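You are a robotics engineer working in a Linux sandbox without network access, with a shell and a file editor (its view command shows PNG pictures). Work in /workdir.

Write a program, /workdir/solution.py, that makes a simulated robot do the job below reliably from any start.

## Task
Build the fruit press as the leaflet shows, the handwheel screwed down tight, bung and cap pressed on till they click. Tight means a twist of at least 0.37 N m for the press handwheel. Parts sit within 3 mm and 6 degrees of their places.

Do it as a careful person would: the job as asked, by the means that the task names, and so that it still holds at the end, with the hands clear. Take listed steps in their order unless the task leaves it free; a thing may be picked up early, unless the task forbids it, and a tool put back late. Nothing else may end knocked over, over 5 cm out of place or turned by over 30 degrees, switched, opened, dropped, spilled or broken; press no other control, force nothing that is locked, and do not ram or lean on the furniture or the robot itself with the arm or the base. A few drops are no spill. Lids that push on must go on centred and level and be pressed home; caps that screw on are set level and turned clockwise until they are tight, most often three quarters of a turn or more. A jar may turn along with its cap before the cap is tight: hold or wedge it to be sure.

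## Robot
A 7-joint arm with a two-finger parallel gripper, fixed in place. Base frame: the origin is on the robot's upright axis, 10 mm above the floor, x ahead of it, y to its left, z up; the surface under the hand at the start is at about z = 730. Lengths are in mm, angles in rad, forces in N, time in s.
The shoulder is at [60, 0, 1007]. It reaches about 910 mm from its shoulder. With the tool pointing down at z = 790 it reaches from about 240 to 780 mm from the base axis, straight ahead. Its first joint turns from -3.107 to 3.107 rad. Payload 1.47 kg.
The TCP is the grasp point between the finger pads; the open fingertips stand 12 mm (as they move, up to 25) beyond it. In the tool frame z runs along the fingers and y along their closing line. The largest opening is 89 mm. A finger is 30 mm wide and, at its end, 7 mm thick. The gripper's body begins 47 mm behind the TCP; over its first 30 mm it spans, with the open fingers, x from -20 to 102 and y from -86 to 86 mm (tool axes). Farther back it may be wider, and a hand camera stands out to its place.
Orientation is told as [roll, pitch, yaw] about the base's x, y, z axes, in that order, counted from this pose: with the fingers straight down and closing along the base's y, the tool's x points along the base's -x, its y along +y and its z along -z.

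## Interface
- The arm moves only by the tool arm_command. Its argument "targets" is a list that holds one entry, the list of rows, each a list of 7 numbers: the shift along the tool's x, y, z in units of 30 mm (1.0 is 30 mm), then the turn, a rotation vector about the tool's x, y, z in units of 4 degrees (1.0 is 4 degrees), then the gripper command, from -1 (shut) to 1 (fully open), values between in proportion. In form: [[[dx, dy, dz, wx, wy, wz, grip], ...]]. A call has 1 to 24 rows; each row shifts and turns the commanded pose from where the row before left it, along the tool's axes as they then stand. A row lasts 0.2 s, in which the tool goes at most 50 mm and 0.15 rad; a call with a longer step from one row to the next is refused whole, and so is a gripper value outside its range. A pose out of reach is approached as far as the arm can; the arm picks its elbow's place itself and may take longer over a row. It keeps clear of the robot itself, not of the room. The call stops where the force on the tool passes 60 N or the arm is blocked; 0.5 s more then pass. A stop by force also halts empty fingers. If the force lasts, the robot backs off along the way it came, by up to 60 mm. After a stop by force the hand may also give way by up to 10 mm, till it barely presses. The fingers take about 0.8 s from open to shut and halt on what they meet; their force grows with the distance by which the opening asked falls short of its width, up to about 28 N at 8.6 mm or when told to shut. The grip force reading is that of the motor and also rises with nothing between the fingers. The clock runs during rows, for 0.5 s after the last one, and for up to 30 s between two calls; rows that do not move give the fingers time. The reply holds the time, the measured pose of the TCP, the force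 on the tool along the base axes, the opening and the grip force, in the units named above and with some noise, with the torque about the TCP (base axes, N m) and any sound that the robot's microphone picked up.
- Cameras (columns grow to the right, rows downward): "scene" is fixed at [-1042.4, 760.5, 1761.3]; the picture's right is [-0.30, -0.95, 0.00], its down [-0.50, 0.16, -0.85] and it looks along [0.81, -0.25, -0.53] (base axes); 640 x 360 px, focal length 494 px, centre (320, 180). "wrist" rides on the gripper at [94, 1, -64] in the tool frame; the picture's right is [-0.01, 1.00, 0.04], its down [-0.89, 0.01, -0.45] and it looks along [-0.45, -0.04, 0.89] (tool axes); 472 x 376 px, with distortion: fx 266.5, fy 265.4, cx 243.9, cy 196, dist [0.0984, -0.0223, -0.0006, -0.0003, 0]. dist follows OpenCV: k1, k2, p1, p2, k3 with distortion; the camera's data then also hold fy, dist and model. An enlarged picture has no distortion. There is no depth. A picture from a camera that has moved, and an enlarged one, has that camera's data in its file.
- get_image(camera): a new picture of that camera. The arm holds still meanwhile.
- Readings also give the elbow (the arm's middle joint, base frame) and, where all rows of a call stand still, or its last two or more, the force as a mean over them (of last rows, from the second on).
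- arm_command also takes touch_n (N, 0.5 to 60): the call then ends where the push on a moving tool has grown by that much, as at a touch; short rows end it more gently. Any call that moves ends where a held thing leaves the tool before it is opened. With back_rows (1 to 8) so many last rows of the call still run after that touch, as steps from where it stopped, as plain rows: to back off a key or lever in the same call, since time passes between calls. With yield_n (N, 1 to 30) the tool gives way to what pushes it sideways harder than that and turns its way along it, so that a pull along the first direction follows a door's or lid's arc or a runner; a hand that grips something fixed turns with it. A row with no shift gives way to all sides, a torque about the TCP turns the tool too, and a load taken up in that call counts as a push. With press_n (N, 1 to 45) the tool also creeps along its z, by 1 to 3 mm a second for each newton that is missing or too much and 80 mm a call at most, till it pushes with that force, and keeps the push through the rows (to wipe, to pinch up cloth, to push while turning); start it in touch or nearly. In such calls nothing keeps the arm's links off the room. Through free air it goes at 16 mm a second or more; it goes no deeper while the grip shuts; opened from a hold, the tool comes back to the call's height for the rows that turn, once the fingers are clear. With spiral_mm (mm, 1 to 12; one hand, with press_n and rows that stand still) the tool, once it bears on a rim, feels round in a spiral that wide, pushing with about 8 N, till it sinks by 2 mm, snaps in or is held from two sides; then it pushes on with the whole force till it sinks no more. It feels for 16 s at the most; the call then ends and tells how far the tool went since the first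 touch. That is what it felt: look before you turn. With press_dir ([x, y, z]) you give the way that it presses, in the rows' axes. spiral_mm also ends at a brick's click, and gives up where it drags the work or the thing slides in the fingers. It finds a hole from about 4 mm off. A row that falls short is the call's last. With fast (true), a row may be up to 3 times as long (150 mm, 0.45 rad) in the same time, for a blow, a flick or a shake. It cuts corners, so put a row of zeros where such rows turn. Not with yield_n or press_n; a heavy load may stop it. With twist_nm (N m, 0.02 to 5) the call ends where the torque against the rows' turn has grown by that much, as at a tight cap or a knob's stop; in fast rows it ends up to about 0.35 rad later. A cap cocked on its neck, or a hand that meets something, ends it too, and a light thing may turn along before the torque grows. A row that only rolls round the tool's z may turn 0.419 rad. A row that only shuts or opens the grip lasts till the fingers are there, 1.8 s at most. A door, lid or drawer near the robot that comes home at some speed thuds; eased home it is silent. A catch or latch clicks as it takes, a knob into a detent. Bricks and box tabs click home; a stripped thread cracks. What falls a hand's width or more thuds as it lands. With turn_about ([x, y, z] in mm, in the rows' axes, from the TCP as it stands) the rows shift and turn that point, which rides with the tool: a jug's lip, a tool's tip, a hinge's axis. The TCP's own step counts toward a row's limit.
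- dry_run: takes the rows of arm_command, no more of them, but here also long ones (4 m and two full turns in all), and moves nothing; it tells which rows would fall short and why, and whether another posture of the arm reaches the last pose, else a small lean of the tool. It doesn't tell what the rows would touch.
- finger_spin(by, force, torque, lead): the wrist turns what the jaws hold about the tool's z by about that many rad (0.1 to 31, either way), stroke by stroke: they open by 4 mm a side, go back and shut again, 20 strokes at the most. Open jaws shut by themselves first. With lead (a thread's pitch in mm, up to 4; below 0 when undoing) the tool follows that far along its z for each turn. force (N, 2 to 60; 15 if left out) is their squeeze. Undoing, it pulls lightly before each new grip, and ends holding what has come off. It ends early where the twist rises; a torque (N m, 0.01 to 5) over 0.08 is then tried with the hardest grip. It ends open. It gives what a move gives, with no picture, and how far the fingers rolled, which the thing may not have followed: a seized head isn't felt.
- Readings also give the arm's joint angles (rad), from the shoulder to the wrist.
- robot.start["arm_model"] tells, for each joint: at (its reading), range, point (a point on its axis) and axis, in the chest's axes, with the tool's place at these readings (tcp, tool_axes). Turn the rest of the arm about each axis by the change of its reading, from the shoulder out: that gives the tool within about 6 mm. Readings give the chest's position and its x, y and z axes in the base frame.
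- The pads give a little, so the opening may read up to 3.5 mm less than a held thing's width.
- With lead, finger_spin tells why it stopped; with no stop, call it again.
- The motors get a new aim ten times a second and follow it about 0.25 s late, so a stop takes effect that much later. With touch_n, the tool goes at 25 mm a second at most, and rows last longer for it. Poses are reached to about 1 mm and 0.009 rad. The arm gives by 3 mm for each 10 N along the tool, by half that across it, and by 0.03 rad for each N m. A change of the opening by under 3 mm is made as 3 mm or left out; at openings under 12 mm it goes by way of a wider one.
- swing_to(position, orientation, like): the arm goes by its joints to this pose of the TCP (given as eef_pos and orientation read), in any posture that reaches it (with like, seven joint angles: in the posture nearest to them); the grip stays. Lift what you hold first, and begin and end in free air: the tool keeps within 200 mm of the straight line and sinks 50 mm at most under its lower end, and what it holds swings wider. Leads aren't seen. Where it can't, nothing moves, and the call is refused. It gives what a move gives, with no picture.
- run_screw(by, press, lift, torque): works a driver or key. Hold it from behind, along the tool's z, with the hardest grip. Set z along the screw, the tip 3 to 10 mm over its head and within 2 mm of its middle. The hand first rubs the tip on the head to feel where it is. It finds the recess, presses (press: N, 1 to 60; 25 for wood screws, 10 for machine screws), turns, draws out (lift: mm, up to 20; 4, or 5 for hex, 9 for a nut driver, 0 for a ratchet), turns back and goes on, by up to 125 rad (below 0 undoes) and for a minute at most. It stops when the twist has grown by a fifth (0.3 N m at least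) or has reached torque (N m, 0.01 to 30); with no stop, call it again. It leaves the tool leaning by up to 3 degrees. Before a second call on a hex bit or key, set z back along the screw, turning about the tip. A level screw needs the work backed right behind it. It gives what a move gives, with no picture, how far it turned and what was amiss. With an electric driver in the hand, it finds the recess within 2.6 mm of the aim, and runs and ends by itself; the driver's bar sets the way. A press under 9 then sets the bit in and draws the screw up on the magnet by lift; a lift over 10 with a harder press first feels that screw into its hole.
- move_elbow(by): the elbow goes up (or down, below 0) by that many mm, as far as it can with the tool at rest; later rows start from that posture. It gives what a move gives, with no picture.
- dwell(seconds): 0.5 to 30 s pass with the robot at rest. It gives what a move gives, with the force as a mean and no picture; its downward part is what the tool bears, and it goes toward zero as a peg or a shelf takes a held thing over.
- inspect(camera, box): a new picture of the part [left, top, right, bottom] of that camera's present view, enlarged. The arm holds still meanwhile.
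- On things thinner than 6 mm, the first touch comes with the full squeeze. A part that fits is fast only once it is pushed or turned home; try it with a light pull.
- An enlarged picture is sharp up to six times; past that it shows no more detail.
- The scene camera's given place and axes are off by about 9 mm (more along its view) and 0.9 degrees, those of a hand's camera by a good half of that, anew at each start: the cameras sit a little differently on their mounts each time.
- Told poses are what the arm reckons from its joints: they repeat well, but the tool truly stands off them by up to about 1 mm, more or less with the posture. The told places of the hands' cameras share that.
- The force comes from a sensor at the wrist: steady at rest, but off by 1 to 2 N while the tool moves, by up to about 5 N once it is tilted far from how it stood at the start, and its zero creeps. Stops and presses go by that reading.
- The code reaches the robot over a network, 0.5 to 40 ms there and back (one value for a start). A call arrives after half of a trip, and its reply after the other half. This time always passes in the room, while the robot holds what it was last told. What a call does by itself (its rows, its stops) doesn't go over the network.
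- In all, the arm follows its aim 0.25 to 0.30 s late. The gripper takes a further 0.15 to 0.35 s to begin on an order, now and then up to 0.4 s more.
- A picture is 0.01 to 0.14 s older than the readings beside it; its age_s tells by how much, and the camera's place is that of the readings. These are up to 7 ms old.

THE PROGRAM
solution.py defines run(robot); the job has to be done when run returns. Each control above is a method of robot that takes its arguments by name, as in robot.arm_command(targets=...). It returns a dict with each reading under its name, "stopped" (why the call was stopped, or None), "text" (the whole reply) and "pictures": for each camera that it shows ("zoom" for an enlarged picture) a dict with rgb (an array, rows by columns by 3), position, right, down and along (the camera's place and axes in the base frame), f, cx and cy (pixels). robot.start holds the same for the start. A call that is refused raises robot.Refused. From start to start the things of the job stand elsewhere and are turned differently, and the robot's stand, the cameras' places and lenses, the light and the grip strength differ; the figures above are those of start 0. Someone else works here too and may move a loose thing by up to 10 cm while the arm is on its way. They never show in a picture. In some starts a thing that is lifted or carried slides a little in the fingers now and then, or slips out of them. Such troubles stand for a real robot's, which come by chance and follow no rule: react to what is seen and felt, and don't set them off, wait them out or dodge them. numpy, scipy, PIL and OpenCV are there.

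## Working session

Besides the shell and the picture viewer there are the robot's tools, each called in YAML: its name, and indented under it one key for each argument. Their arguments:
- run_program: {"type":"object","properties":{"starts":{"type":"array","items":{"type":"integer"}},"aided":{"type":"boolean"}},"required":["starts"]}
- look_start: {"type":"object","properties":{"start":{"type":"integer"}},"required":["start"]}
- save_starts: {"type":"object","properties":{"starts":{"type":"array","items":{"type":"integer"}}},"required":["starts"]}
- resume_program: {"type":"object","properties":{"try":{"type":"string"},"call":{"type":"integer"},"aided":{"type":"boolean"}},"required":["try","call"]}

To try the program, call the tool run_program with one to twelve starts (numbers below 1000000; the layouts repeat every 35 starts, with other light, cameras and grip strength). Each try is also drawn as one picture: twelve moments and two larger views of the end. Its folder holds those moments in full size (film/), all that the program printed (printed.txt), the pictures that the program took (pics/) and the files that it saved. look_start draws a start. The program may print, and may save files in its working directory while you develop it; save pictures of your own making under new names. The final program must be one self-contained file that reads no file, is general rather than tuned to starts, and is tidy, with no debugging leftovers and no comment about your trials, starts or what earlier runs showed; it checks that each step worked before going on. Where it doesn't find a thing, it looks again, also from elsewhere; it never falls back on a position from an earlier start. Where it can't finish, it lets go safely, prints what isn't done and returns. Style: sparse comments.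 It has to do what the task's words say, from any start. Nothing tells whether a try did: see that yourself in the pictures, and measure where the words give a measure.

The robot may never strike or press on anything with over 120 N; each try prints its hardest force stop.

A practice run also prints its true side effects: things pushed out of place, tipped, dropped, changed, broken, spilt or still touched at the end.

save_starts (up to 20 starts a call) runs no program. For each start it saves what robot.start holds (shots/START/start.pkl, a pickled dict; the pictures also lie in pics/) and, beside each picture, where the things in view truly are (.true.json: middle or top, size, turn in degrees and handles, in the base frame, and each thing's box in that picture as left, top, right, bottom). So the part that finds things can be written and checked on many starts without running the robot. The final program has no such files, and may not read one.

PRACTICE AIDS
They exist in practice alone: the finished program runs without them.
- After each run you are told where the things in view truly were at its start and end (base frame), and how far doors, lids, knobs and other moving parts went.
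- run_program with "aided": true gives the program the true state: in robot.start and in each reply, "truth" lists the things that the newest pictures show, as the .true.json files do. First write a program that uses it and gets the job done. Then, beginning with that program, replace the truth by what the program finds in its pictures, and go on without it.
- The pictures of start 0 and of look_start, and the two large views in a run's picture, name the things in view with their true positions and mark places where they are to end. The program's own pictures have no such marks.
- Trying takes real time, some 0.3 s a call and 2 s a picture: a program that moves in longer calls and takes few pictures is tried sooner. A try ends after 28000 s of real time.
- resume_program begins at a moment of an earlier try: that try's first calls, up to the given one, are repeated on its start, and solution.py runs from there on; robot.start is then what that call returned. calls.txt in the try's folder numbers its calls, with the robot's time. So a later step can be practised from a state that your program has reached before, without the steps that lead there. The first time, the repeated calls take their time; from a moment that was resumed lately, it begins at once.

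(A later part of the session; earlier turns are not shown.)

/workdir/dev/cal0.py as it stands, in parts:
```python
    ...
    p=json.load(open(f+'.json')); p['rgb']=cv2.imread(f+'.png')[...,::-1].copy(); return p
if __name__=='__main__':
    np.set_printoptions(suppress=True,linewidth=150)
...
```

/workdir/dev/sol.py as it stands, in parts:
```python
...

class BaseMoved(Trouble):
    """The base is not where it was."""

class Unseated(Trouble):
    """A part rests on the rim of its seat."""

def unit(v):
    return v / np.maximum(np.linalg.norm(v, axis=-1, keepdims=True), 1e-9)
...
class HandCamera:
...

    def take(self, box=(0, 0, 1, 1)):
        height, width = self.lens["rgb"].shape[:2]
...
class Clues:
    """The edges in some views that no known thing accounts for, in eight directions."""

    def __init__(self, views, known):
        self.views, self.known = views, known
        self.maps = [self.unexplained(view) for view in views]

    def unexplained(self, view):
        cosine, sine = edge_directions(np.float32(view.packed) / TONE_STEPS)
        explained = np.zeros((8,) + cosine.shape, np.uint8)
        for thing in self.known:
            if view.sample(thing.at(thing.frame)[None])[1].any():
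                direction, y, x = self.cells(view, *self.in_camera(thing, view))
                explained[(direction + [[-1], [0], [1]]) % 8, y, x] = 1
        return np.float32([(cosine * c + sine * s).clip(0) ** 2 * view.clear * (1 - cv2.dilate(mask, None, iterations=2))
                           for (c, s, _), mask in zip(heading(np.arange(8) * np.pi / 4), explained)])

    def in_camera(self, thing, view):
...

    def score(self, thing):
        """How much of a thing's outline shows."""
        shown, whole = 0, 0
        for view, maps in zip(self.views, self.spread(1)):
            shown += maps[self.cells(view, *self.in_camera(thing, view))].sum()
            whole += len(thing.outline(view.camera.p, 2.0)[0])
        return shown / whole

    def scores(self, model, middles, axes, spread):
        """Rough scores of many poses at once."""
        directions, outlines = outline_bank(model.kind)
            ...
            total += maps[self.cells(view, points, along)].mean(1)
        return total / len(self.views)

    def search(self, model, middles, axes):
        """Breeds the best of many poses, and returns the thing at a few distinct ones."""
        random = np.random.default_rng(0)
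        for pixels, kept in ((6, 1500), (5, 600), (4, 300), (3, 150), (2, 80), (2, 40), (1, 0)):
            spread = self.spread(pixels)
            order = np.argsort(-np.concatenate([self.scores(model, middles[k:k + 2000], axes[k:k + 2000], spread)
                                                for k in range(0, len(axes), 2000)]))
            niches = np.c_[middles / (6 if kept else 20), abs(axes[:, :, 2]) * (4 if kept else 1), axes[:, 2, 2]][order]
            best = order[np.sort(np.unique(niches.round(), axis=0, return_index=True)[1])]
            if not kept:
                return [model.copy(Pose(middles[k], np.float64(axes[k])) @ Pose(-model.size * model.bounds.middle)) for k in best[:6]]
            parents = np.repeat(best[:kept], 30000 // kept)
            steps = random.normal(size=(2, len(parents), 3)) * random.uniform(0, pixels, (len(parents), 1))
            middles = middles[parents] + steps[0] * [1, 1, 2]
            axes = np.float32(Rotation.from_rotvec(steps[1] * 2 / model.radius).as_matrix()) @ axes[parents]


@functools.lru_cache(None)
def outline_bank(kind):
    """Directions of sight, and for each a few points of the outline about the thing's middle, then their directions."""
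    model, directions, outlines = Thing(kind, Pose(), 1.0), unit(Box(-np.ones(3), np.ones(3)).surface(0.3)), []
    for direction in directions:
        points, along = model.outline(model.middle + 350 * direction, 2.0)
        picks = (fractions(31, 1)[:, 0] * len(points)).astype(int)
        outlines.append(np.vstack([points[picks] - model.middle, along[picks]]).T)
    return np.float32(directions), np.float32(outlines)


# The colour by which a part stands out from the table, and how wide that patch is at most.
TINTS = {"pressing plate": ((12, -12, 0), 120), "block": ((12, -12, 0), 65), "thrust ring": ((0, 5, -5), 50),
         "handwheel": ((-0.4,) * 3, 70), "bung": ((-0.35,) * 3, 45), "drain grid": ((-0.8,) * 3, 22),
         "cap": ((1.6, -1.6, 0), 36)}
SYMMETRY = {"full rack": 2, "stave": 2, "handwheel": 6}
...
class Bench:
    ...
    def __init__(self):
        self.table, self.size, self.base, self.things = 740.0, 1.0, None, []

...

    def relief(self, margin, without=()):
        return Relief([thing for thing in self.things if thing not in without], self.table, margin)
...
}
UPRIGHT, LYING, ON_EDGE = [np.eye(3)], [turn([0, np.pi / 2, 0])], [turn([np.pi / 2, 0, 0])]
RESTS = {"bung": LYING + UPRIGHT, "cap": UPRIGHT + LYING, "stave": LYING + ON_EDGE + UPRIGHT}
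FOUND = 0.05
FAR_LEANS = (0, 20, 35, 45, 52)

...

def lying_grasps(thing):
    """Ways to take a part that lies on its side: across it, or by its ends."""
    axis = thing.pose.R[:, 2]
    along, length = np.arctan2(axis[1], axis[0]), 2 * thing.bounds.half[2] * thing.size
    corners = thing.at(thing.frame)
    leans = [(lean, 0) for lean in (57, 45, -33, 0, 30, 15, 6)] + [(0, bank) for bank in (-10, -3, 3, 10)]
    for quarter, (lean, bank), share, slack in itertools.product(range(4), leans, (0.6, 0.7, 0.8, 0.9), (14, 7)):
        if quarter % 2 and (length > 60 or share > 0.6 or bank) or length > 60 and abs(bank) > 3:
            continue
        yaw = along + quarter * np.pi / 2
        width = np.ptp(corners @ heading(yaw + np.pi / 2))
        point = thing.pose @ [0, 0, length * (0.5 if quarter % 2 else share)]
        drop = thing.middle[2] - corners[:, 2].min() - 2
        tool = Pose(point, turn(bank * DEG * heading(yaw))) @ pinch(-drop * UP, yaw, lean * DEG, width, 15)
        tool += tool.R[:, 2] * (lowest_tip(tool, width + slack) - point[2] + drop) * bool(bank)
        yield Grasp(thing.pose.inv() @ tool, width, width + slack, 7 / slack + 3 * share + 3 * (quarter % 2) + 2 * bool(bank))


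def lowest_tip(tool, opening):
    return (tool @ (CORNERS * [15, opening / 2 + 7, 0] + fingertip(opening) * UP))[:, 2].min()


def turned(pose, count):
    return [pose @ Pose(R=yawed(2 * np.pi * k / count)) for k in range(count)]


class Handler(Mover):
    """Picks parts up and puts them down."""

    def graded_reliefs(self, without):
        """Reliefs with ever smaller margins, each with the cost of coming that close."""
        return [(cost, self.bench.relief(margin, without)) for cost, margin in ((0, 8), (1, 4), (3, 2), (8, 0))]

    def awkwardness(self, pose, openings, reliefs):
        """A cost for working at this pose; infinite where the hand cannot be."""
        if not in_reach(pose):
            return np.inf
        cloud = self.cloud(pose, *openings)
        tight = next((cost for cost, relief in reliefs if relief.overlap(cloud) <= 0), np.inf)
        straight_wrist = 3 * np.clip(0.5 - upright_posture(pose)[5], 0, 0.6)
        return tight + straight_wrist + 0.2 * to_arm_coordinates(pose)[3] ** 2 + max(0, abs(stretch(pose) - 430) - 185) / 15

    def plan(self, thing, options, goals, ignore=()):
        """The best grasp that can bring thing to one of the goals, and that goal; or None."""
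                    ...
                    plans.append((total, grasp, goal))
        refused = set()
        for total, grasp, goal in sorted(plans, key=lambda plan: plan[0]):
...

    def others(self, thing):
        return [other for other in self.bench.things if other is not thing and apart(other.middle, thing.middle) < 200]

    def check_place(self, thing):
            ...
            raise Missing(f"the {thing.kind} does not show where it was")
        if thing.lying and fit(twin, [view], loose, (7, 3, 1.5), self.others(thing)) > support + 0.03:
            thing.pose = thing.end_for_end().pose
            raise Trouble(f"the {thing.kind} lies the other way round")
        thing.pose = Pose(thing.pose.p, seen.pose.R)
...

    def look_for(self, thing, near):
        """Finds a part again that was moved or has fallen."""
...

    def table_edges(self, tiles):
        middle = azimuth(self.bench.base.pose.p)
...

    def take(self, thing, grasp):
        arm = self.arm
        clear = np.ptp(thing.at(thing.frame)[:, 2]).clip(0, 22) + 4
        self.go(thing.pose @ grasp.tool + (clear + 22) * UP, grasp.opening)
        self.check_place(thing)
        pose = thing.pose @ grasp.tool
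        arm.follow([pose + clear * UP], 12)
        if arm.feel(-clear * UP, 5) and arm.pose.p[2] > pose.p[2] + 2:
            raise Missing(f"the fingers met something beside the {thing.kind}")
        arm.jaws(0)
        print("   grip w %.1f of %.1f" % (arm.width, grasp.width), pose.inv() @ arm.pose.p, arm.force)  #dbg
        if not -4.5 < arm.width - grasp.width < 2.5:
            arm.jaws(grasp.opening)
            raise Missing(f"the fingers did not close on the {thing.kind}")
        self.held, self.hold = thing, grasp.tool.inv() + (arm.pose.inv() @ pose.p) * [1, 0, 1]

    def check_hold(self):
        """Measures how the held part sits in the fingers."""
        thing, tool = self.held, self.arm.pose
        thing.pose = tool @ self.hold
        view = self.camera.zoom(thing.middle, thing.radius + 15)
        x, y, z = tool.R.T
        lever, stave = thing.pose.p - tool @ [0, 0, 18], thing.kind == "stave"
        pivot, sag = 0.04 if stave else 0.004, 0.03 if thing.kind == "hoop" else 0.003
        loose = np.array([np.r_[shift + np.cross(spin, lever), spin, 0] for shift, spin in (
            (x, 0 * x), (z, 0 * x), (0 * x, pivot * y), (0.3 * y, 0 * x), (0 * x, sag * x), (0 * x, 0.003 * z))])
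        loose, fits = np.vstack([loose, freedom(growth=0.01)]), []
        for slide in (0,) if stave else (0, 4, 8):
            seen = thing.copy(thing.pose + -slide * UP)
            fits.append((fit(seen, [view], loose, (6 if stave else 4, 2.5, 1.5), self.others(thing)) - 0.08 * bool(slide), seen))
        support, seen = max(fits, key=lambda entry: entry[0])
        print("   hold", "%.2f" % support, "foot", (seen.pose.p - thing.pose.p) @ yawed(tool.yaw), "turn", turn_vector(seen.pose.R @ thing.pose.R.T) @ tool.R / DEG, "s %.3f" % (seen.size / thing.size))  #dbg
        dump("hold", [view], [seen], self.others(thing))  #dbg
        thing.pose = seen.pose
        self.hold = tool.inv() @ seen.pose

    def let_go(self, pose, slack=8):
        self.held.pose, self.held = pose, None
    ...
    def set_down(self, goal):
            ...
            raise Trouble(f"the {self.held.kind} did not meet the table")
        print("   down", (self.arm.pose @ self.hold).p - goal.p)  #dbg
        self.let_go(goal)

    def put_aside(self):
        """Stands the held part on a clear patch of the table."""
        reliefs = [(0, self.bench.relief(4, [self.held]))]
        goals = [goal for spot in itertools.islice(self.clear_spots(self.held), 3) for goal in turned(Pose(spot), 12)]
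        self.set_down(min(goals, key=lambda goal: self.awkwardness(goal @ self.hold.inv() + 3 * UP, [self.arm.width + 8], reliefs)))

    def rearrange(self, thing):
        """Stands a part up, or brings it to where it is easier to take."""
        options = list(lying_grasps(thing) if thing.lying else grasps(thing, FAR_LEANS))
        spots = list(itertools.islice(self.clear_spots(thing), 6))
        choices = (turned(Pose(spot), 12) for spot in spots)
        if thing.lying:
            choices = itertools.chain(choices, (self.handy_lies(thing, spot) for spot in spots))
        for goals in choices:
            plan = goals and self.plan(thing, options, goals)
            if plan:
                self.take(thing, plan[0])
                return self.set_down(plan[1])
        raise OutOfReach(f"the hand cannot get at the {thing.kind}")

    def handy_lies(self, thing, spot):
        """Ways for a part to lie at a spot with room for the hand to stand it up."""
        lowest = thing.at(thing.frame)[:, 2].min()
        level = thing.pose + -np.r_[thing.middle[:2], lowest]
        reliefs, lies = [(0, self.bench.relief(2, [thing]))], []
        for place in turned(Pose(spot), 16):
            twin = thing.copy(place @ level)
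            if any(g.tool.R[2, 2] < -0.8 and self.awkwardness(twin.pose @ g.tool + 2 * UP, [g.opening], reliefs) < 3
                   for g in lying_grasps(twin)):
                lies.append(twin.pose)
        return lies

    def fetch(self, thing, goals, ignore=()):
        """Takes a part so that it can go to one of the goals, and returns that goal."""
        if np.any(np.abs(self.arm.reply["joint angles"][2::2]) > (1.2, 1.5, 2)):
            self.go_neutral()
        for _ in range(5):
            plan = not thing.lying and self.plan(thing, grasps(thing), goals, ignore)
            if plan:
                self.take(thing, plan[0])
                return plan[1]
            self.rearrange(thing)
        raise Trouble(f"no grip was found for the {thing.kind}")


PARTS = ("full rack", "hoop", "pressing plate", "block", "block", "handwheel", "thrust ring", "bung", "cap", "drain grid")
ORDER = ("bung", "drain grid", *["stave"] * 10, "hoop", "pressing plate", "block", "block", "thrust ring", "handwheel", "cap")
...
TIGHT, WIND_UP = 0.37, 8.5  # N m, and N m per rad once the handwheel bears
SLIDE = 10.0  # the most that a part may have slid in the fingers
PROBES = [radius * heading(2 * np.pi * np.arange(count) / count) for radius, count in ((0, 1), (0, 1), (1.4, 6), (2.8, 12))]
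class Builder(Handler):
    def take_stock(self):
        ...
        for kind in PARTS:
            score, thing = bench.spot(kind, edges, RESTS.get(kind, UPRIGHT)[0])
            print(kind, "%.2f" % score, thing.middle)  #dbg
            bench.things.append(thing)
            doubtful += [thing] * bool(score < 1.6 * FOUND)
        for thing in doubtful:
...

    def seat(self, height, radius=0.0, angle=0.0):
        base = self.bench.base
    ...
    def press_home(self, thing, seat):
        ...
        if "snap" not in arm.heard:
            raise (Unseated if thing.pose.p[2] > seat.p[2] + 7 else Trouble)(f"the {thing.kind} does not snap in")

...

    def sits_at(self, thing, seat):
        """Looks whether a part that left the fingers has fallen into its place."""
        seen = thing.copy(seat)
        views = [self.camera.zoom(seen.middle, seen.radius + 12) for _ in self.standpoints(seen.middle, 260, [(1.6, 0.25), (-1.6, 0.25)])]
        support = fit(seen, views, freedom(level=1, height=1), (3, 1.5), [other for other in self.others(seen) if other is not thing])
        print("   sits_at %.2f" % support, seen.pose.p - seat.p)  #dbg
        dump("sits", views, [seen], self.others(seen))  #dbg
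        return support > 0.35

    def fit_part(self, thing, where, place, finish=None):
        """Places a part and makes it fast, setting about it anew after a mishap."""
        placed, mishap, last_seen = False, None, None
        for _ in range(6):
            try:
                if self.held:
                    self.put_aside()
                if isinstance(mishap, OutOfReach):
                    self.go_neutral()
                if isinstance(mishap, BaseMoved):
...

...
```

View /tmp/z.png

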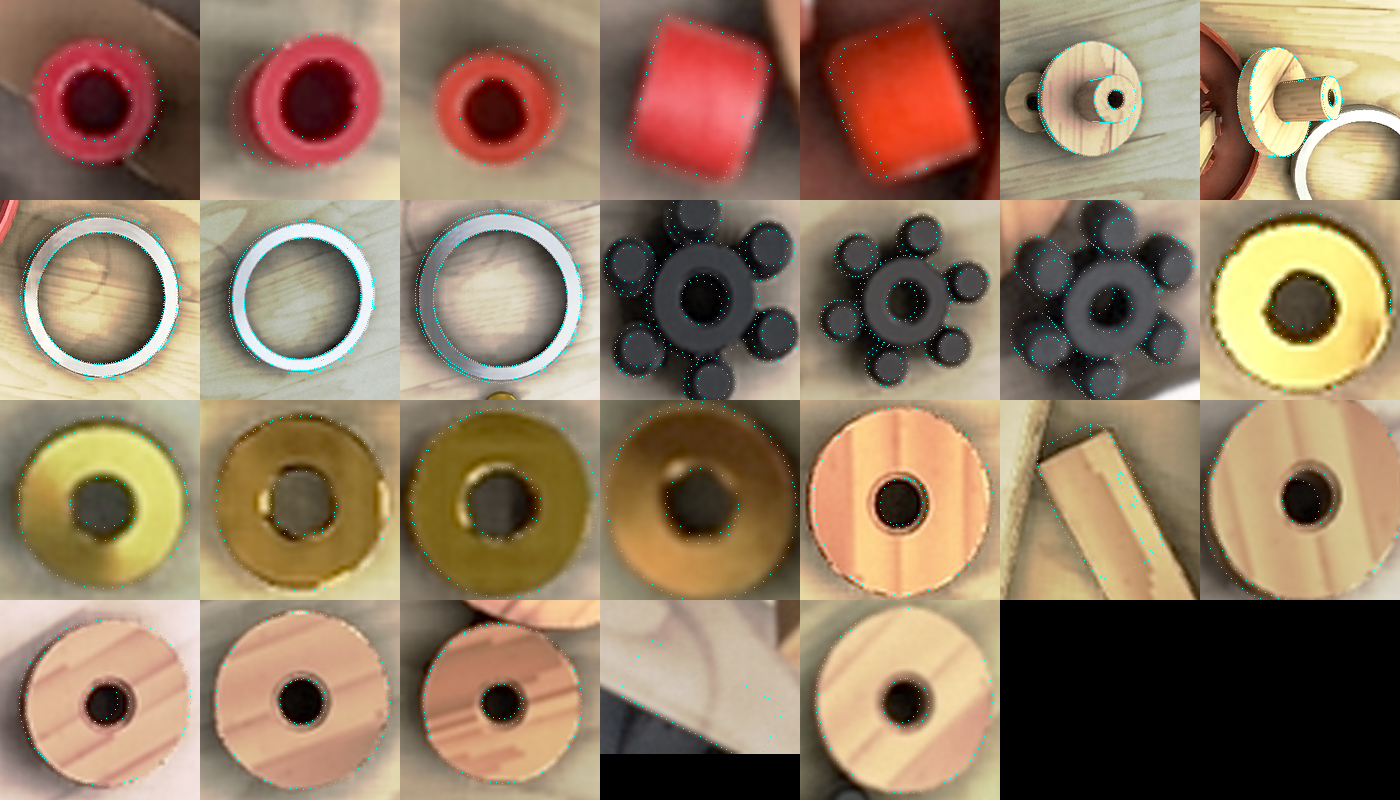

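```bash
cd /workdir/dev; cp -r src /tmp/src_051; python3 - <<'E'
from ed import *
# ---- clues
replace('ef_','    def score(self, thing):','    def scores(','''    def score(self, thing):
        """How much of a thing's outline shows."""
        values, whole = [], 0
        for view, maps in zip(self.views, self.spread(1)):
            direction, y, x = self.cells(view, *self.in_camera(thing, view))
            values += list(maps[direction, y, x][view.clear[y, x] > 0])
            whole += len(thing.outline(view.camera.p, 2.0)[0])
        return sum(values) / max(len(values), 0.6 * whole)

''')
sub('ef_','''    def __init__(self, views, known):
        self.views, self.known = views, known
        self.maps = [self.unexplained(view) for view in views]

    def unexplained(self, view):
        cosine, sine = edge_directions(np.float32(view.packed) / TONE_STEPS)
        explained = np.zeros((8,) + cosine.shape, np.uint8)
        for thing in self.known:
            if view.sample(thing.at(thing.frame)[None])[1].any():
                direction, y, x = self.cells(view, *self.in_camera(thing, view))
                explained[(direction + [[-1], [0], [1]]) % 8, y, x] = 1
        return np.float32([(cosine * c + sine * s).clip(0) ** 2 * view.clear * (1 - cv2.dilate(mask, None, iterations=2))
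                           for (c, s, _), mask in zip(heading(np.arange(8) * np.pi / 4), explained)])
''','''    def __init__(self, views, known, table):
        self.views, self.known, self.table, self.maps = views, known, table, []
        for view in views:
            cosine, sine = edge_directions(np.float32(view.packed) / TONE_STEPS)
            self.maps.append(np.float32([(cosine * c + sine * s).clip(0) ** 2 * view.clear
                                         for c, s, _ in heading(np.arange(8) * np.pi / 4)]))

    def rub_out_known(self):
        for view, maps in zip(self.views, self.maps):
            explained = np.zeros(maps.shape, np.uint8)
            for thing in self.known:
                direction, y, x = self.cells(view, *self.in_camera(thing, view))
                explained[(direction + [[-1], [0], [1]]) % 8, y, x] = 1
            maps *= [1 - cv2.dilate(mask, None, iterations=2) for mask in explained]
''')
sub('ef_','"""The edges in some views that no known thing accounts for, in eight directions."""','"""The edges in some views, sorted into eight directions, for finding a part in any pose."""')
sub('ef_','''        return total / len(self.views)
''','''        lowest = middles[:, 2] + (axes[:, 2] @ model.probes.T).min(1)
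        return total / len(self.views) - 0.02 * (self.table - 2 - lowest).clip(0)
''')
replace('ef_','    def search(','@functools','''    def search(self, model, middles, axes):
        """Breeds the best of many poses, and returns the thing at a few distinct ones."""
        random = np.random.default_rng(0)
        for pixels, kept in ((6, 1000), (5, 400), (4, 200), (3, 100), (2, 50), (2, 25), (1, 4)):
            spread = self.spread(pixels)
            order = np.argsort(-np.concatenate([self.scores(model, middles[k:k + 2000], axes[k:k + 2000], spread)
                                                for k in range(0, len(axes), 2000)]))
            niches = np.c_[middles / 6, axes[:, :, 2] * 3], middles / 40
            best = np.concatenate([order[np.sort(np.unique(cells[order].round(), axis=0, return_index=True)[1])[:count]]
                                   for cells, count in zip(niches, (kept, kept // 4 + 2))])
            if pixels == 1:
                return [model.copy(Pose(middles[k], np.float64(axes[k])) @ Pose(-model.size * model.bounds.middle)) for k in set(best)]
            parents = np.repeat(best, 30000 // len(best))
            steps = random.normal(size=(2, len(parents), 3)) * random.uniform(0, pixels, (len(parents), 1))
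            middles = middles[parents] + steps[0] * [1, 1, 2]
            axes = np.float32(Rotation.from_rotvec(steps[1] * 2 / model.radius).as_matrix()) @ axes[parents]


def strew(model, rests, centre, radius, relief, count=300000):
    """Middles and axes of random poses on the relief, many of them as the thing likes to rest."""
    random = np.random.default_rng(0)
    tilts = Rotation.from_rotvec(random.normal(size=(count, 3)) * random.choice([0, 0, 0.2, 0.5, 2], (count, 1)))
    yaws = Rotation.from_rotvec(random.uniform(0, 2 * np.pi, (count, 1)) * UP)
    axes = np.float32((tilts * yaws).as_matrix() @ random.choice(rests, count))
    middles = centre + heading(random.uniform(0, 2 * np.pi, count)) * radius * random.random((count, 1)) ** 0.7
    for k in range(0, count, 5000):
        points = model.probes @ axes[k:k + 5000].transpose(0, 2, 1) + middles[k:k + 5000, None]
        middles[k:k + 5000, 2] += (relief.at(points) - points[..., 2]).max(1) - 1
    return middles, axes


''')
# ---- thing
sub('d_','''    def distance(self, points):
        own = self.pose.inv() @ points / self.size''','''    @property
    def lowest(self):
        return self.at(self.frame)[:, 2].min()

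    @property
    def probes(self):
        """A few points on the edges, about the middle."""
        return np.float32(self.size * (np.random.default_rng(0).permutation(self.frame)[:40] - self.bounds.middle))

    def turned_to(self, axes):
        return self.copy(Pose(self.middle, axes) @ Pose(-self.size * self.bounds.middle))

    def distance(self, points):
        own = self.pose.inv() @ points / self.size''')
sub('d_','return self.copy(Pose(self.middle, yawed(np.pi)) @ Pose(-self.middle) @ self.pose)','return self.turned_to(yawed(np.pi) @ self.pose.R)')
sub('d_','        self.faint = False\n','        self.faint, self.missed = False, []\n')
# ---- bench
sub('f_','''SYMMETRY = {"full rack": 2, "stave": 2, "handwheel": 6}
''','''SYMMETRY = {"full rack": 2, "stave": 2, "handwheel": 6}
EITHER_WAY_UP = ("stave", "block", "thrust ring", "handwheel")
UPRIGHT, INVERTED, LYING, ON_EDGE = (turn(np.multiply(v, np.pi / 2)) for v in ([0, 0, 0], [0, 2, 0], [0, 1, 0], [1, 0, 0]))
RESTS = {"bung": [LYING, UPRIGHT], "cap": [UPRIGHT, LYING, INVERTED], "stave": [LYING, ON_EDGE, UPRIGHT]}
''')
sub('f_','def spot(self, kind, edges, rest=np.eye(3), height=0.0, without=()):','def spot(self, kind, edges, rest, without=()):')
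sub('f_','model.pose += UP * (height - model.at(model.frame)[:, 2].min()) - model.middle * [1, 1, 0]','model.pose += -np.r_[model.middle[:2], model.lowest]')
open('src/f_bench.py','a').write('''
    def identify(self, thing, views, centre, radius, hints):
        """A score and the likeliest pose for a part near a centre, and the loose things there that are gone."""
        clues = Clues(views, [other for other in self.things if other is not thing], self.table)
        gone = [other for other in clues.known if apart(other.middle, centre) < 0.7 * radius and other.radius < 80
                and other.lowest < self.table + 3 and clues.score(other) < 0.12]
        clues.known = [other for other in clues.known if other not in gone]
        clues.rub_out_known()
        ground = self.relief(0, [thing, *gone, *self.all("leaflet")])
        found = clues.search(thing, *strew(thing, RESTS.get(thing.kind, [UPRIGHT]), centre, radius, ground))
        found += [thing.copy(hint) for hint in hints]
        for seen in found:
            fit(seen, views, freedom(2, 2, 2 / seen.radius, 2 / seen.radius), (4, 2, 1.5), clues.known)
        print("   identify", ["%.2f" % clues.score(seen) for seen in found], [other.kind for other in gone])  #dbg
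        return *max(((clues.score(seen), seen) for seen in found), key=lambda entry: entry[0]), gone

    def settled(self, seen, views, others):
        """The part squared up where it rests flat, with the plainest of the poses that look alike."""
        if seen.kind in EITHER_WAY_UP and seen.pose.tilt > np.pi / 2:
            seen = seen.turned_to(seen.pose.R @ INVERTED)
        if seen.kind not in SYMMETRY:
            seen = seen.turned_to(yawed(np.arctan2(*seen.pose.R[1::-1, 2])) @ turn([0, seen.pose.tilt, 0]))
        for rest, side in itertools.product(RESTS.get(seen.kind, [UPRIGHT]), (-1, 1)):
            slope = swing(side * seen.pose.R @ rest[2], UP)
            if np.linalg.norm(slope) < 2.4 / min(seen.radius, 50):
                seen = seen.turned_to(turn(slope) @ seen.pose.R)
                on_table = seen.lowest < self.table + 3
                seen.pose += UP * (self.table - seen.lowest) * on_table
                fit(seen, views, freedom(level=1, height=1 - on_table, yaw=0.03), (2, 1.5), others)
        seen.pose += UP * max(0, self.table - seen.lowest)
        return seen
''')
# ---- handler
replace('h_','UPRIGHT, LYING, ON_EDGE','FOUND =','')
replace('h_','def lying_grasps','def lowest_tip','''def lying_grasps(thing):
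    """Ways to take a stave, bung or cap however it lies: across it, or by its ends."""
    x, y, axis = thing.pose.R.T
    stave, on_end = thing.kind == "stave", abs(axis[2]) > 0.9
    half, floor = thing.bounds.half * thing.size, thing.lowest + 2
    leans, shares = (57, 45, -33, 0, 30, 15, 6), np.arange(-4 if stave or on_end else 1, 5) / 10
    if stave:
        ways = [(x, half[0], leans, shares, 0), (y, half[1], leans, shares, 0)]
    elif on_end:
        ways = [(turn(k * 30 * DEG * axis) @ y, half[1], leans[:4], shares, 0) for k in range(6)]
    else:
        ways = [(y, half[1], leans, shares, 0), (axis, half[2], leans, [0], 3)]
        ways += [(turn(bank * DEG * axis) @ y, half[1], [0], shares, 2) for bank in (-10, -3, 3, 10)]
    for (across, reach, leans, shares, cost), side in itertools.product(ways, (-1, 1)):
        yaw, width = np.arctan2(-side * across[0], side * across[1]), 2 * reach
        banked = turn(np.arcsin(np.clip(side * across[2], -1, 1)) * heading(yaw))
        below = min(np.min(half / np.maximum(abs(banked[:, 2] @ thing.pose.R), 0.01)), half[1])
        depths = (below - 2, 0), (6 - below if stave else 3, 4)
        for lean, share, (depth, risk), slack in itertools.product(leans, shares, depths, (14, 7)):
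            point = thing.middle + 2 * share * half[2] * (heading(yaw) if on_end and not stave else axis)
            tool = Pose(point, banked) @ pinch(-depth * UP, yaw, lean * DEG, width, 15)
            lift = max(0, floor - lowest_tip(tool, width + slack)) / max(banked[2, 2], 0.01)
            if depth - lift > depths[1][0] - 0.5:
                tool = thing.pose.inv() @ (tool + lift * banked[:, 2])
                yield Grasp(tool, width, width + slack, cost + risk + 7 / slack + 3 * abs(share))


def approach(tool):
    """The way up from a tool pose that keeps the fingers beside what lies between them."""
    return unit(UP - tool.R[:, 1] * tool.R[2, 1])


''')
sub('h_','''        if not in_reach(pose):
            return np.inf
        cloud = self.cloud(pose, *openings)
''','''        bank = abs(pose.R[2, 1])
        if pose.R[2, 2] > -0.42 or bank > 0.75 or not in_reach(pose):
            return np.inf
        cloud = self.cloud(pose, *openings)
        if bank > 0.2:
            cloud = np.vstack([cloud, cloud + 26 * approach(pose)])
''')
sub('h_','return tight + straight_wrist + 0.2','return tight + straight_wrist + 4 * bank + 0.2')
replace('h_','    def plan(','        refused = set()','''    def ranked(self, thing, options):
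        """The grasps that have room, with their costs, best first; those like one that has missed cost more."""
        around, result = self.graded_reliefs([thing]), []
        for grasp in options:
            pose = thing.pose @ grasp.tool
            misses = sum(np.abs(pose @ (20 * CORNERS) - missed @ (20 * CORNERS)).max() < 15 for missed in thing.missed)
            result.append((grasp.cost + 4 * misses + self.awkwardness(pose, (grasp.width, grasp.opening), around), grasp))
        return sorted((entry for entry in result if entry[0] < np.inf), key=lambda entry: entry[0])

    def plan(self, thing, options, goals, ignore=()):
        """The best of the ranked grasps that can bring thing to one of the goals, and that goal; or None."""
        there, plans = self.graded_reliefs([thing, *ignore]), []
        for cost, grasp in options:
            if len({id(plan[1]) for plan in plans}) > 5:
                break
            for goal in goals:
                total = cost + self.awkwardness(goal @ grasp.tool, (grasp.width, grasp.width + 7), there)
                if total < np.inf:
                    plans.append((total, grasp, goal))
''')
sub('h_','if thing.lying and fit(twin,','if thing.kind == "bung" and thing.lying and fit(twin,')
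replace('h_','    def look_for(','    def table_edges','''    def look_round(self, target, distance, radius, slant):
        angles = [(np.pi / 2, -slant), (0, slant), (0, 0), (0, -slant), (-np.pi / 2, -slant)]
        views = [self.camera.zoom(target, radius) for _ in self.standpoints(target, distance, angles)]
        if len(views) < 2:
            raise OutOfReach("the camera cannot get there")
        return views

    def likely_places(self, thing, near):
        """Where to look for a part: where it was lost, where a sweep shows its like, then all round."""
        bench = self.bench
        yield near
        edges = self.table_edges(self.scan(azimuth(bench.base.pose.p), 80 * DEG))
        found = [bench.spot(thing.kind, edges, rest, [thing]) for rest in RESTS.get(thing.kind, [UPRIGHT])]
        yield max(found, key=lambda entry: entry[0])[1].middle
        for place in near + 260 * heading(np.arange(6) * np.pi / 3):
            if cv2.pointPolygonTest(bench.extent, place[:2], True) > -100:
                yield place

    def look_for(self, thing, near, hints=(), neighbours=True):
        """Finds a part again that was moved or has fallen, and any that it has knocked away."""
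        bench = self.bench
        for place in self.likely_places(thing, near):
            with contextlib.suppress(OutOfReach):
                place = np.r_[place[:2], bench.table + 20]
                views = self.look_round(place, 330, 180, 0.3)
                score, seen, gone = bench.identify(thing, views, place, 190, [thing.pose, *hints])
                dump("look", views, [seen], self.others(thing, 900))  #dbg
                if score > 0.7 * SHOWS:
                    views = self.look_round(seen.middle, 240, 70 + seen.radius, 0.45)
                    score, seen, _ = bench.identify(thing, views, seen.middle, 20, [seen.pose])
                    dump("near", views, [seen], self.others(thing, 900))  #dbg
                print("   look_for", thing.kind, "%.2f" % score, seen.middle, seen.middle - place, "tilt %.0f low %.1f" % (seen.pose.tilt / DEG, seen.lowest - bench.table))  #dbg
                if score > SHOWS:
                    break
        else:
            raise Lost(f"the {thing.kind} cannot be found")
        thing.faint = apart(seen.middle, thing.middle) < 4
        thing.pose = seen.pose
        thing.pose = bench.settled(seen, views, self.others(thing)).pose
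        for other in gone * neighbours:
            self.look_for(other, other.middle, neighbours=False)

''')
sub('h_','''    def others(self, thing):
        return [other for other in self.bench.things if other is not thing and apart(other.middle, thing.middle) < 200]''','''    def others(self, thing, within=200):
        return [other for other in self.bench.things if other is not thing and apart(other.middle, thing.middle) < within]''')
sub('h_','FOUND = 0.05\n','SHOWS = 0.3\n')
sub('a_','''class BaseMoved(''','''class Lost(Trouble):
    """A part is nowhere to be seen."""


class BaseMoved(''')
replace('h_','    def take(','    def check_hold','''    def take(self, thing, grasp):
        arm, pose = self.arm, thing.pose @ grasp.tool
        clear = (np.ptp(thing.at(thing.frame)[:, 2]).clip(0, 22) + 4) * approach(pose)
        self.go(pose + clear + 22 * UP, grasp.opening)
        self.check_place(thing)
        pose = thing.pose @ grasp.tool
        thing.missed.append(pose)
        arm.follow([pose + clear], 12)
        if arm.feel(-clear, 5) and arm.pose.p[2] > pose.p[2] + 2:
            raise Missing(f"the fingers met something beside the {thing.kind}")
        arm.jaws(0)
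        print("   grip w %.1f of %.1f" % (arm.width, grasp.width), pose.inv() @ arm.pose.p, arm.force)  #dbg
        if not -4.5 < arm.width - grasp.width < 2.5:
            arm.jaws(grasp.opening)
            raise Missing(f"the fingers did not close on the {thing.kind}")
        thing.missed.clear()
        self.held, self.hold = thing, grasp.tool.inv() + (arm.pose.inv() @ pose.p) * [1, 0, 1]
        self.work_free()

    def work_free(self):
        """Draws the held part out from under whatever overhangs it."""
        arm, others, relief = self.arm, self.others(self.held), self.bench.relief(1, [self.held])
        pivot, load = arm.aim @ [0, 0, 20], self.load()
        gap = lambda points: min([other.distance(points).min() for other in others], default=50)
        overhead = lambda pose: gap(pose @ load + np.arange(8, 70, 5)[:, None, None] * UP)
        if self.held.pose.tilt < 0.05 and self.held.lowest > self.bench.table + 3 or overhead(arm.aim) > -1:
            return
        moves = np.random.default_rng(0).uniform([-70, -70, 2, -40], [70, 70, 15, 40], (3000, 4))
        for move in sorted(moves, key=np.linalg.norm):
            path = [Pose(pivot + share * move[:3] + 2 * UP, yawed(share * move[3] / 45)) @ Pose(-pivot) @ arm.aim
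                    for share in (0.25, 0.5, 0.75, 1)]
            if overhead(path[-1]) > 3 and all(gap(pose @ load) > -0.5 and in_reach(pose)
                                              and relief.overlap(self.cloud(pose, arm.width)) <= 0 for pose in path):
                print("   work_free", move)  #dbg
                return arm.follow(path, 4)

''')
replace('h_','    def rearrange(',None,'''    def rearrange(self, thing):
        """Stands a part up, or brings it to where it is easier to take."""
        long = thing.lying and thing.kind in RESTS
        options = self.ranked(thing, lying_grasps(thing) if long else grasps(thing, FAR_LEANS))
        if not options and thing.kind in RESTS:
            options = self.ranked(thing, lying_grasps(thing))
        spots = list(itertools.islice(self.clear_spots(thing), 6 * bool(options)))
        ways = [self.stands, self.handy_lies]
        if long and thing.kind == "stave" and abs(thing.pose.R[2, 2]) > 0.01:
            ways.reverse()
        for way, spot in itertools.product(ways, spots):
            plan = self.plan(thing, options, way(thing, spot))
            if plan:
                self.take(thing, plan[0])
                return self.set_down(plan[1])
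        raise OutOfReach(f"the hand cannot get at the {thing.kind}")

    def rested(self, thing, spot, axes):
        twin = thing.copy(Pose(R=axes))
        return twin.pose + (spot - np.r_[twin.middle[:2], twin.lowest])

    def stands(self, thing, spot):
        ends = [UPRIGHT] + [INVERTED] * (thing.kind == "stave")
        return [goal for end in ends for goal in turned(self.rested(thing, spot, end), 12)]

    def handy_lies(self, thing, spot):
        """Ways for a part to lie at a spot with room for the hand to stand it up."""
        reliefs, lies = [(0, self.bench.relief(2, [thing]))], []
        for rest, yaw in itertools.product(RESTS.get(thing.kind, []), np.arange(16) * np.pi / 8):
            twin = thing.copy(self.rested(thing, spot, yawed(yaw) @ rest))
            if abs(rest[2, 2]) < 0.1 and any(
                    grasp.tool.R[2, 2] < -0.8 and self.awkwardness(twin.pose @ grasp.tool + 2 * UP, [grasp.opening], reliefs) < 3
                    for grasp in lying_grasps(twin)):
                lies += turned(twin.pose, SYMMETRY.get(thing.kind, 12))
        return lies

    def fetch(self, thing, goals, ignore=()):
        """Takes a part so that it can go to one of the goals, and returns that goal."""
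        for _ in range(5):
            if np.any(np.abs(self.arm.reply["joint angles"][2::2]) > (1.2, 1.5, 2)):
                self.go_neutral()
            plan = thing.pose.tilt < 0.05 and self.plan(thing, self.ranked(thing, grasps(thing)), goals, ignore)
            if plan:
                self.take(thing, plan[0])
                return plan[1]
            doubtful = thing.kind == "cap" and thing.lying
            self.rearrange(thing)
            if doubtful and not thing.lying:
                self.look_for(thing, thing.middle)
        raise Trouble(f"no grip was found for the {thing.kind}")
''')
sub('h_','''        print("   down", (self.arm.pose @ self.hold).p - goal.p)  #dbg
        self.let_go(goal)''','''        print("   down", (self.arm.pose @ self.hold).p - goal.p)  #dbg
        self.let_go(self.held.copy(goal).turned_to(goal.R @ INVERTED).pose if goal.tilt > 3 else goal)''')
sub('h_','''        """Stands the held part on a clear patch of the table."""
        reliefs = [(0, self.bench.relief(4, [self.held]))]
        goals = [goal for spot in itertools.islice(self.clear_spots(self.held), 3) for goal in turned(Pose(spot), 12)]
        self.set_down(min(goals, key=lambda goal: self.awkwardness(goal @ self.hold.inv() + 3 * UP, [self.arm.width + 8], reliefs)))''','''        """Puts the held part on a clear patch of the table."""
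        reliefs, spots = self.graded_reliefs([self.held]), itertools.islice(self.clear_spots(self.held), 3)
        goals = [goal for spot in spots for way in (self.stands, self.handy_lies) for goal in way(self.held, spot)]
        costs = [self.awkwardness(goal @ self.hold.inv() + 3 * UP, [self.arm.width + 8], reliefs) + 5 * goal.tilt for goal in goals]
        if min(costs, default=np.inf) == np.inf:
            raise Trouble(f"there is no room to put the {self.held.kind} down")
        self.set_down(goals[np.argmin(costs)])''')
# ---- steps
sub('i_','RESTS.get(kind, UPRIGHT)[0]','RESTS.get(kind, [UPRIGHT])[0]')
replace('i_','            doubtful += [thing]','    def seat(','''            doubtful += [thing] * bool(score < FAINT and kind != "full rack")
        rack, = bench.all("full rack")
        bench.things.remove(rack)
        bench.things.append(Thing("rack", rack.pose, bench.size))
        bench.things += [Thing("stave", Pose(rack.at(slot), rack.pose.R), bench.size) for slot in RACK_SLOTS]
        sure = [thing.at(thing.frame)[:, :2] for thing in bench.things if thing not in doubtful]
        bench.extent = cv2.convexHull(np.float32(np.vstack(sure)))
        for thing in doubtful:
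            with contextlib.suppress(Lost):
                self.look_for(thing, thing.middle, neighbours=False)

''')
sub('i_','SLIDE = 10.0','FAINT = 0.08\nSLIDE = 10.0')
replace('i_','    def sits_at(','    def steps(','''    def sits_at(self, thing, seat):
        play = 8 if thing.kind == "hoop" else 2.5
        return apart(thing.pose.p, seat.p) < play and thing.pose.tilt < 0.2 and thing.pose.p[2] < seat.p[2] + 3 * play

    def fit_part(self, thing, where, place, finish=None):
        """Places a part and makes it fast, setting about it anew after a mishap."""
        placed, mishap, last_seen = False, None, None
        for _ in range(9):
            try:
                if self.held:
                    self.put_aside()
                if isinstance(mishap, OutOfReach):
                    self.go_neutral()
                if isinstance(mishap, BaseMoved):
                    self.find_base_again()
                seat = self.seat(*where)
                if last_seen is not None:
                    self.look_for(thing, last_seen, [seat])
                    placed, last_seen = self.sits_at(thing, seat), None
                if not placed:
                    place(thing, seat)
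                    placed = True
                return finish and finish(thing, seat)
            except Lost:
                raise
            except Trouble as trouble:
                print(f"{thing.kind}: {trouble}")
                mishap = trouble
                if isinstance(trouble, Dropped):
                    self.held, last_seen = None, self.arm.pose @ self.hold @ thing.bounds.middle
                elif not self.held and last_seen is None:
                    last_seen = thing.middle
        raise mishap

''')
replace('a_','class Unseated','def unit','')
sub('i_','raise (Unseated if thing.pose.p[2] > seat.p[2] + 7 else Trouble)(f','raise Trouble(f')
E
cat mock.py m.py | head -70
```

```text
from data import *
import sol
class Fake:
    class Refused(Exception): pass
    def __init__(s,n):
        s.start=pickle.load(open(f'/workdir/shots/{n}/start.pkl','rb')); s.pose=Pose(s.start['eef_pos'],FINGERS_DOWN); s.w=89; s.t=0; s.calls=0; s.grab=0; s.b=None; s.worst=0
    def reply(s,stopped=None,heard=None):
        s.calls+=1
        return dict(t=round(s.t),eef_pos=s.pose.p.tolist(),orientation=Rotation.from_matrix(s.pose.R@FINGERS_DOWN).as_euler('xyz'),width=s.w,ft_force=[0,0,0],moment=[0,0,0],stopped=stopped,heard=heard,text='',**{'joint angles':[0]*7,'elbow':[100,0,1290]})
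    def arm_command(s,targets,**o):
        assert 1<=len(targets[0])<=24
        for r in targets[0]:
            r=np.array(r); assert np.linalg.norm(r[:3])*30<=50 and (np.linalg.norm(r[3:6])*4*DEG<=.15 or not r[3:5].any()) and abs(r[6])<=1
            s.pose=s.pose@Pose(r[:3]*30,turn(r[3:6]*4*DEG)); s.t+=.2; s.w=max((r[6]+1)*44.5,s.grab if r[6]==-1 else 0)
            s.worst=max(s.worst,stretch(s.pose))
            if 'touch_n' in o and s.b.held and ((s.pose@s.b.hold)@(s.b.held.frame*s.b.held.size))[:,2].min()<s.b.bench.table: return s.reply('as much as was asked')
        s.t+=.5; return s.reply(heard='click' if 'press_n' in o else None)
    def dry_run(s,targets): assert len(targets[0])<=24; s.calls+=1; return dict(text='')
    def swing_to(s,**k): return s.reply()
    def dwell(s,**k): return s.reply()
def builder(n,quiet=True):
    r=Fake(n); b=Builder(r); r.b=b; B=b.bench; T=loadfound(n)
    B.base=T[0]; B.size=B.base.size; B.table=T[1].pose.p[2]; rack=T[2]
    B.things=T[:2]+[Thing('rack',rack.pose,B.size)]+[Thing('stave',Pose(rack.at(q),rack.pose.R),B.size) for q in RACK_SLOTS]+T[3:]
    B.extent=cv2.convexHull(np.vstack([t.at(t.frame)[:,:2] for t in B.things]).astype(np.float32))
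    az=azimuth(B.base.pose.p); r.pose=Pose(polar(az,500,1140),hand_axes(az)); b.arm.read(r.reply()); b.arm.resync()
    b.camera.zoom=lambda *a:None; sol.fit=lambda *a,**k:.5; sol.dump=lambda *a:None
    if quiet: sol.print=lambda *a,**k:None
    take=b.take
    def t2(thing,g): r.grab=g.width; take(thing,g); r.takes.append((thing.kind,g))
    b.take=t2; r.takes=[]
    return b,r
import sys; sys.path.insert(0,'/workdir/dev')
from mock import *
def one(n):
  b,r=builder(n,len(sys.argv)!=2); B=b.bench; t0=time.time(); out=[]
  for t,seat,f,*_ in b.steps():
    k=len(r.takes)
    try: f(t,b.seat(*seat))
    except Trouble as e: out.append('FAIL '+str(e)); b.held=None
    if t.kind=='hoop':
      aw=b.awkwardness; C=[]; b.awkwardness=lambda *a:(C.append(aw(*a)),C[-1])[1]; b.right_staves(); b.awkwardness=aw; out.append('p%.1f'%np.reshape(C,(10,4)).min(1).max())
    if t.kind=='handwheel': t.pose=b.seat(157.5)
    if len(r.takes)-k>1: out.append(f'{t.kind}x{len(r.takes)-k}')
  print(n,round(r.worst),*out,end=' | ',flush=True)
import multiprocessing as mp
cv2.setNumThreads(1)
with mp.Pool(os.cpu_count()) as p: p.map(one,list(map(int,sys.argv[1:])) if sys.argv[1:] else [n for n in range(35) if os.path.exists(f'/tmp/found{n}.pkl')],1)
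```

```bash
cd /workdir/dev; grep -c "def work_free" src/h_handler.py; python3 - <<'E'
from ed import *
sub('i_','elif not self.held and last_seen is None:','elif last_seen is None and (isinstance(trouble, Missing) or not (placed or self.held)):')
sub('i_','raise Trouble(f"the {thing.kind} does not snap in")','raise Missing(f"the {thing.kind} does not snap in")')
sub('i_','''        sure = [thing.at(thing.frame)[:, :2] for thing in bench.things if thing not in doubtful]
        bench.extent = cv2.convexHull(np.float32(np.vstack(sure)))
''','''        bench.mark_extent(thing for thing in bench.things if thing not in doubtful)
''')
sub('i_','''            with contextlib.suppress(Lost):
                self.look_for(thing, thing.middle, neighbours=False)
''','''            self.look_for(thing, thing.middle, neighbours=False)
        bench.mark_extent(bench.things)
''')
sub('f_','''    def relief(self, margin''','''    def mark_extent(self, things):
        """The table surely reaches as far as the things that stand on it."""
        self.extent = cv2.convexHull(np.float32(np.vstack([thing.at(thing.frame)[:, :2] for thing in things])))

    def relief(self, margin''')
sub('f_','self.table, self.size, self.base, self.things = 740.0, 1.0, None, []','self.table, self.size, self.base, self.extent, self.things = 740.0, 1.0, None, None, []')
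E
cat > fz.py <<'E'
from data import *
import sol
sol.print=lambda *a,**k:None
def one(f):
    V,T,O=loaddump(f); t=T[0]; B=Bench()
    if 'drop' in f: near=t.pose.p; B.table=near[2]
    else:
        if not O:
            ss=[s for s in sorted(glob.glob(os.path.dirname(f)+'/s[0-9]*.pkl'))]; S=pickle.load(open(ss[-1],'rb')); O=[Thing(k,Pose(p,R),s) for k,p,R,s in S[0]]
        B.table=O[0].pose.p[2]; v=V[len(V)//2]; ray=v.camera.R@np.r_[(np.array(v.clear.shape[::-1])/2-v.centre)/v.f,1]; near=v.camera.p+ray*(B.table-v.camera.p[2])/ray[2]
    B.things=O; t0=time.time()
    sc,x,gone=B.identify(t,V,near,190,[]); y=B.settled(x,V,O)
    print(f[8:-4].replace('_drop','').replace('_start','/'),'%.2f'%sc,x.middle-near,'tilt %.0f>%.0f'%(x.pose.tilt/DEG,y.pose.tilt/DEG),'low %.1f>%.1f'%(x.lowest-B.table,y.lowest-B.table),[g.kind for g in gone],'%.0fs'%(time.time()-t0),flush=True)
    pickle.dump((y.pose.p,y.pose.R),open(f[:-4]+'.found','wb'))
    return [overlay(V[len(V)//2],[y],1,O,crop=None if FULL else 100)]
FULL='full' in sys.argv
if __name__=='__main__':
    import multiprocessing as mp
    F=[f for p in sys.argv[1:] for f in sorted(glob.glob('../runs/%s*.pkl'%p))]
    ims=sum(mp.Pool(2).map(one,F,1),[]); grid(ims,4 if FULL else 7)
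E
OMP_NUM_THREADS=1 timeout 550 python3 fz.py full 050*12/d026 050*21/d017 048*t1/d018 049*33/d028 051*t0/d017 051*11/d049 048*t9/d031 050*t5/d008
```

```text
1
050/21/d017_block 0.22 [ -22.7 -112.7   20.9] tilt 87>87 low -3.7>0.0 [] 7s
050/12/d026_block 0.41 [-127.9   60.4   22.6] tilt 94>86 low -2.5>0.0 [] 7s
049/33/d028_look_stave 0.59 [16.4 36.7 24. ] tilt 90>90 low 19.2>19.5 [] 6s
048/1/d018_look_stave 0.63 [-20.5   7.4   5.3] tilt 89>90 low -0.6>0.0 ['cap'] 6s
051/11/d049_look_stave 0.51 [ 4.2 52.5 21.6] tilt 90>90 low 15.8>15.8 [] 6s
051/0/d017_look_stave 0.62 [-24.3 -38.   57.1] tilt 85>85 low 48.1>48.1 [] 6s
048/9/d031_look_stave 0.70 [ 25.9 124.5   4. ] tilt 89>90 low -2.1>0.0 [] 6smultiprocessing.pool.RemoteTraceback: 
"""
Traceback (most recent call last):
  File "/workdir/dev/fz.py", line 9, in one
    ss=[s for s in sorted(glob.glob(os.path.dirname(f)+'/s[0-9]*.pkl'))]; S=pickle.load(open(ss[-1],'rb')); O=[Thing(k,Pose(p,R),s) for k,p,R,s in S[0]]
                                                                                             ~~^^^^
IndexError: list index out of range
"""

The above exception was the direct cause of the following exception:

Traceback (most recent call last):
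  File "/workdir/dev/fz.py", line 20, in <module>
    ims=sum(mp.Pool(2).map(one,F,1),[]); grid(ims,4 if FULL else 7)
            ~~~~~~~~~~~~~~^^^^^^^^^
IndexError: list index out of range
```

View /tmp/z.png

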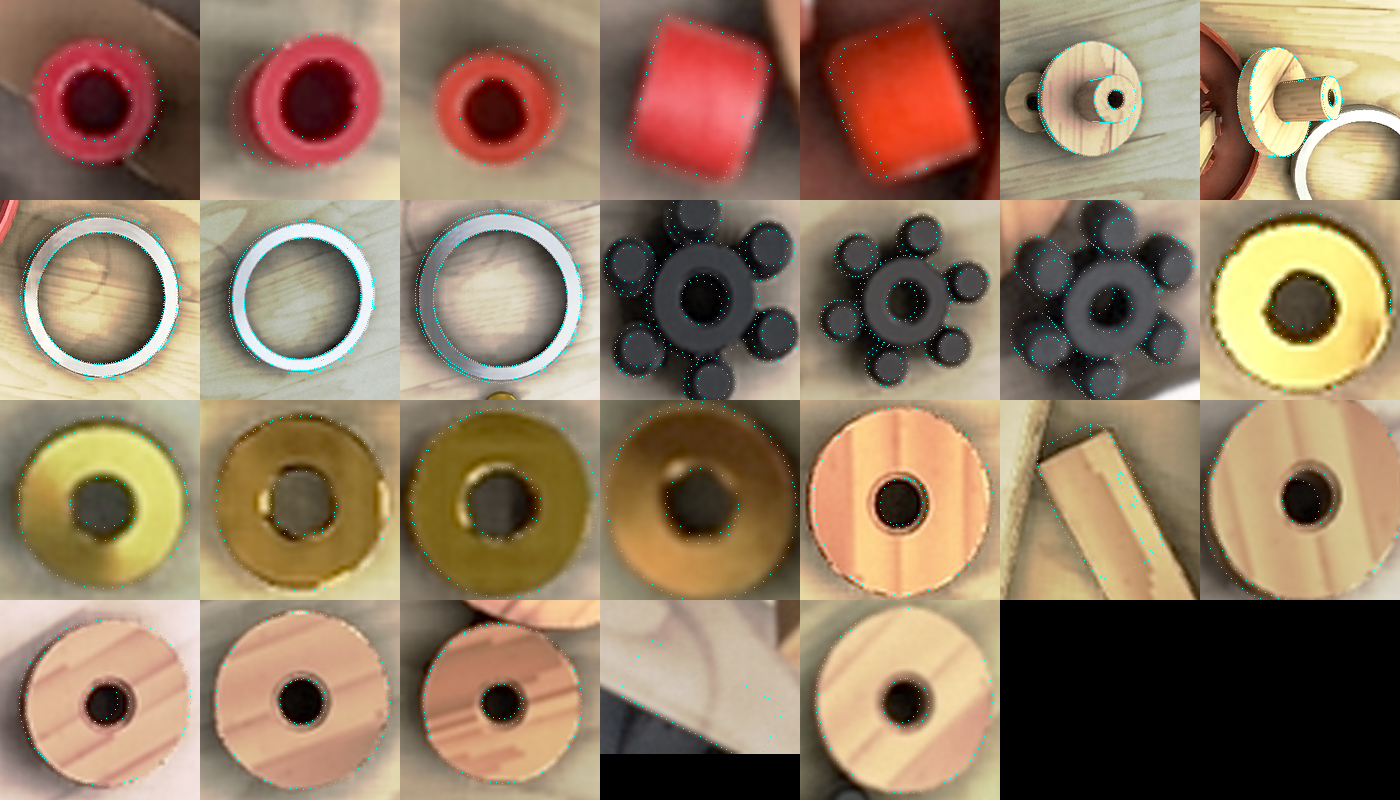

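```bash
cd /workdir/dev; sed -i 's/grid(ims,4 if FULL/grid(ims,3 if FULL/' fz.py; OMP_NUM_THREADS=1 timeout 550 python3 fz.py full 050*12/d026 050*21/d017 048*t1/d018 049*33/d028 051*t0/d017 051*11/d049 >/dev/null
```

```text
(no output)
```

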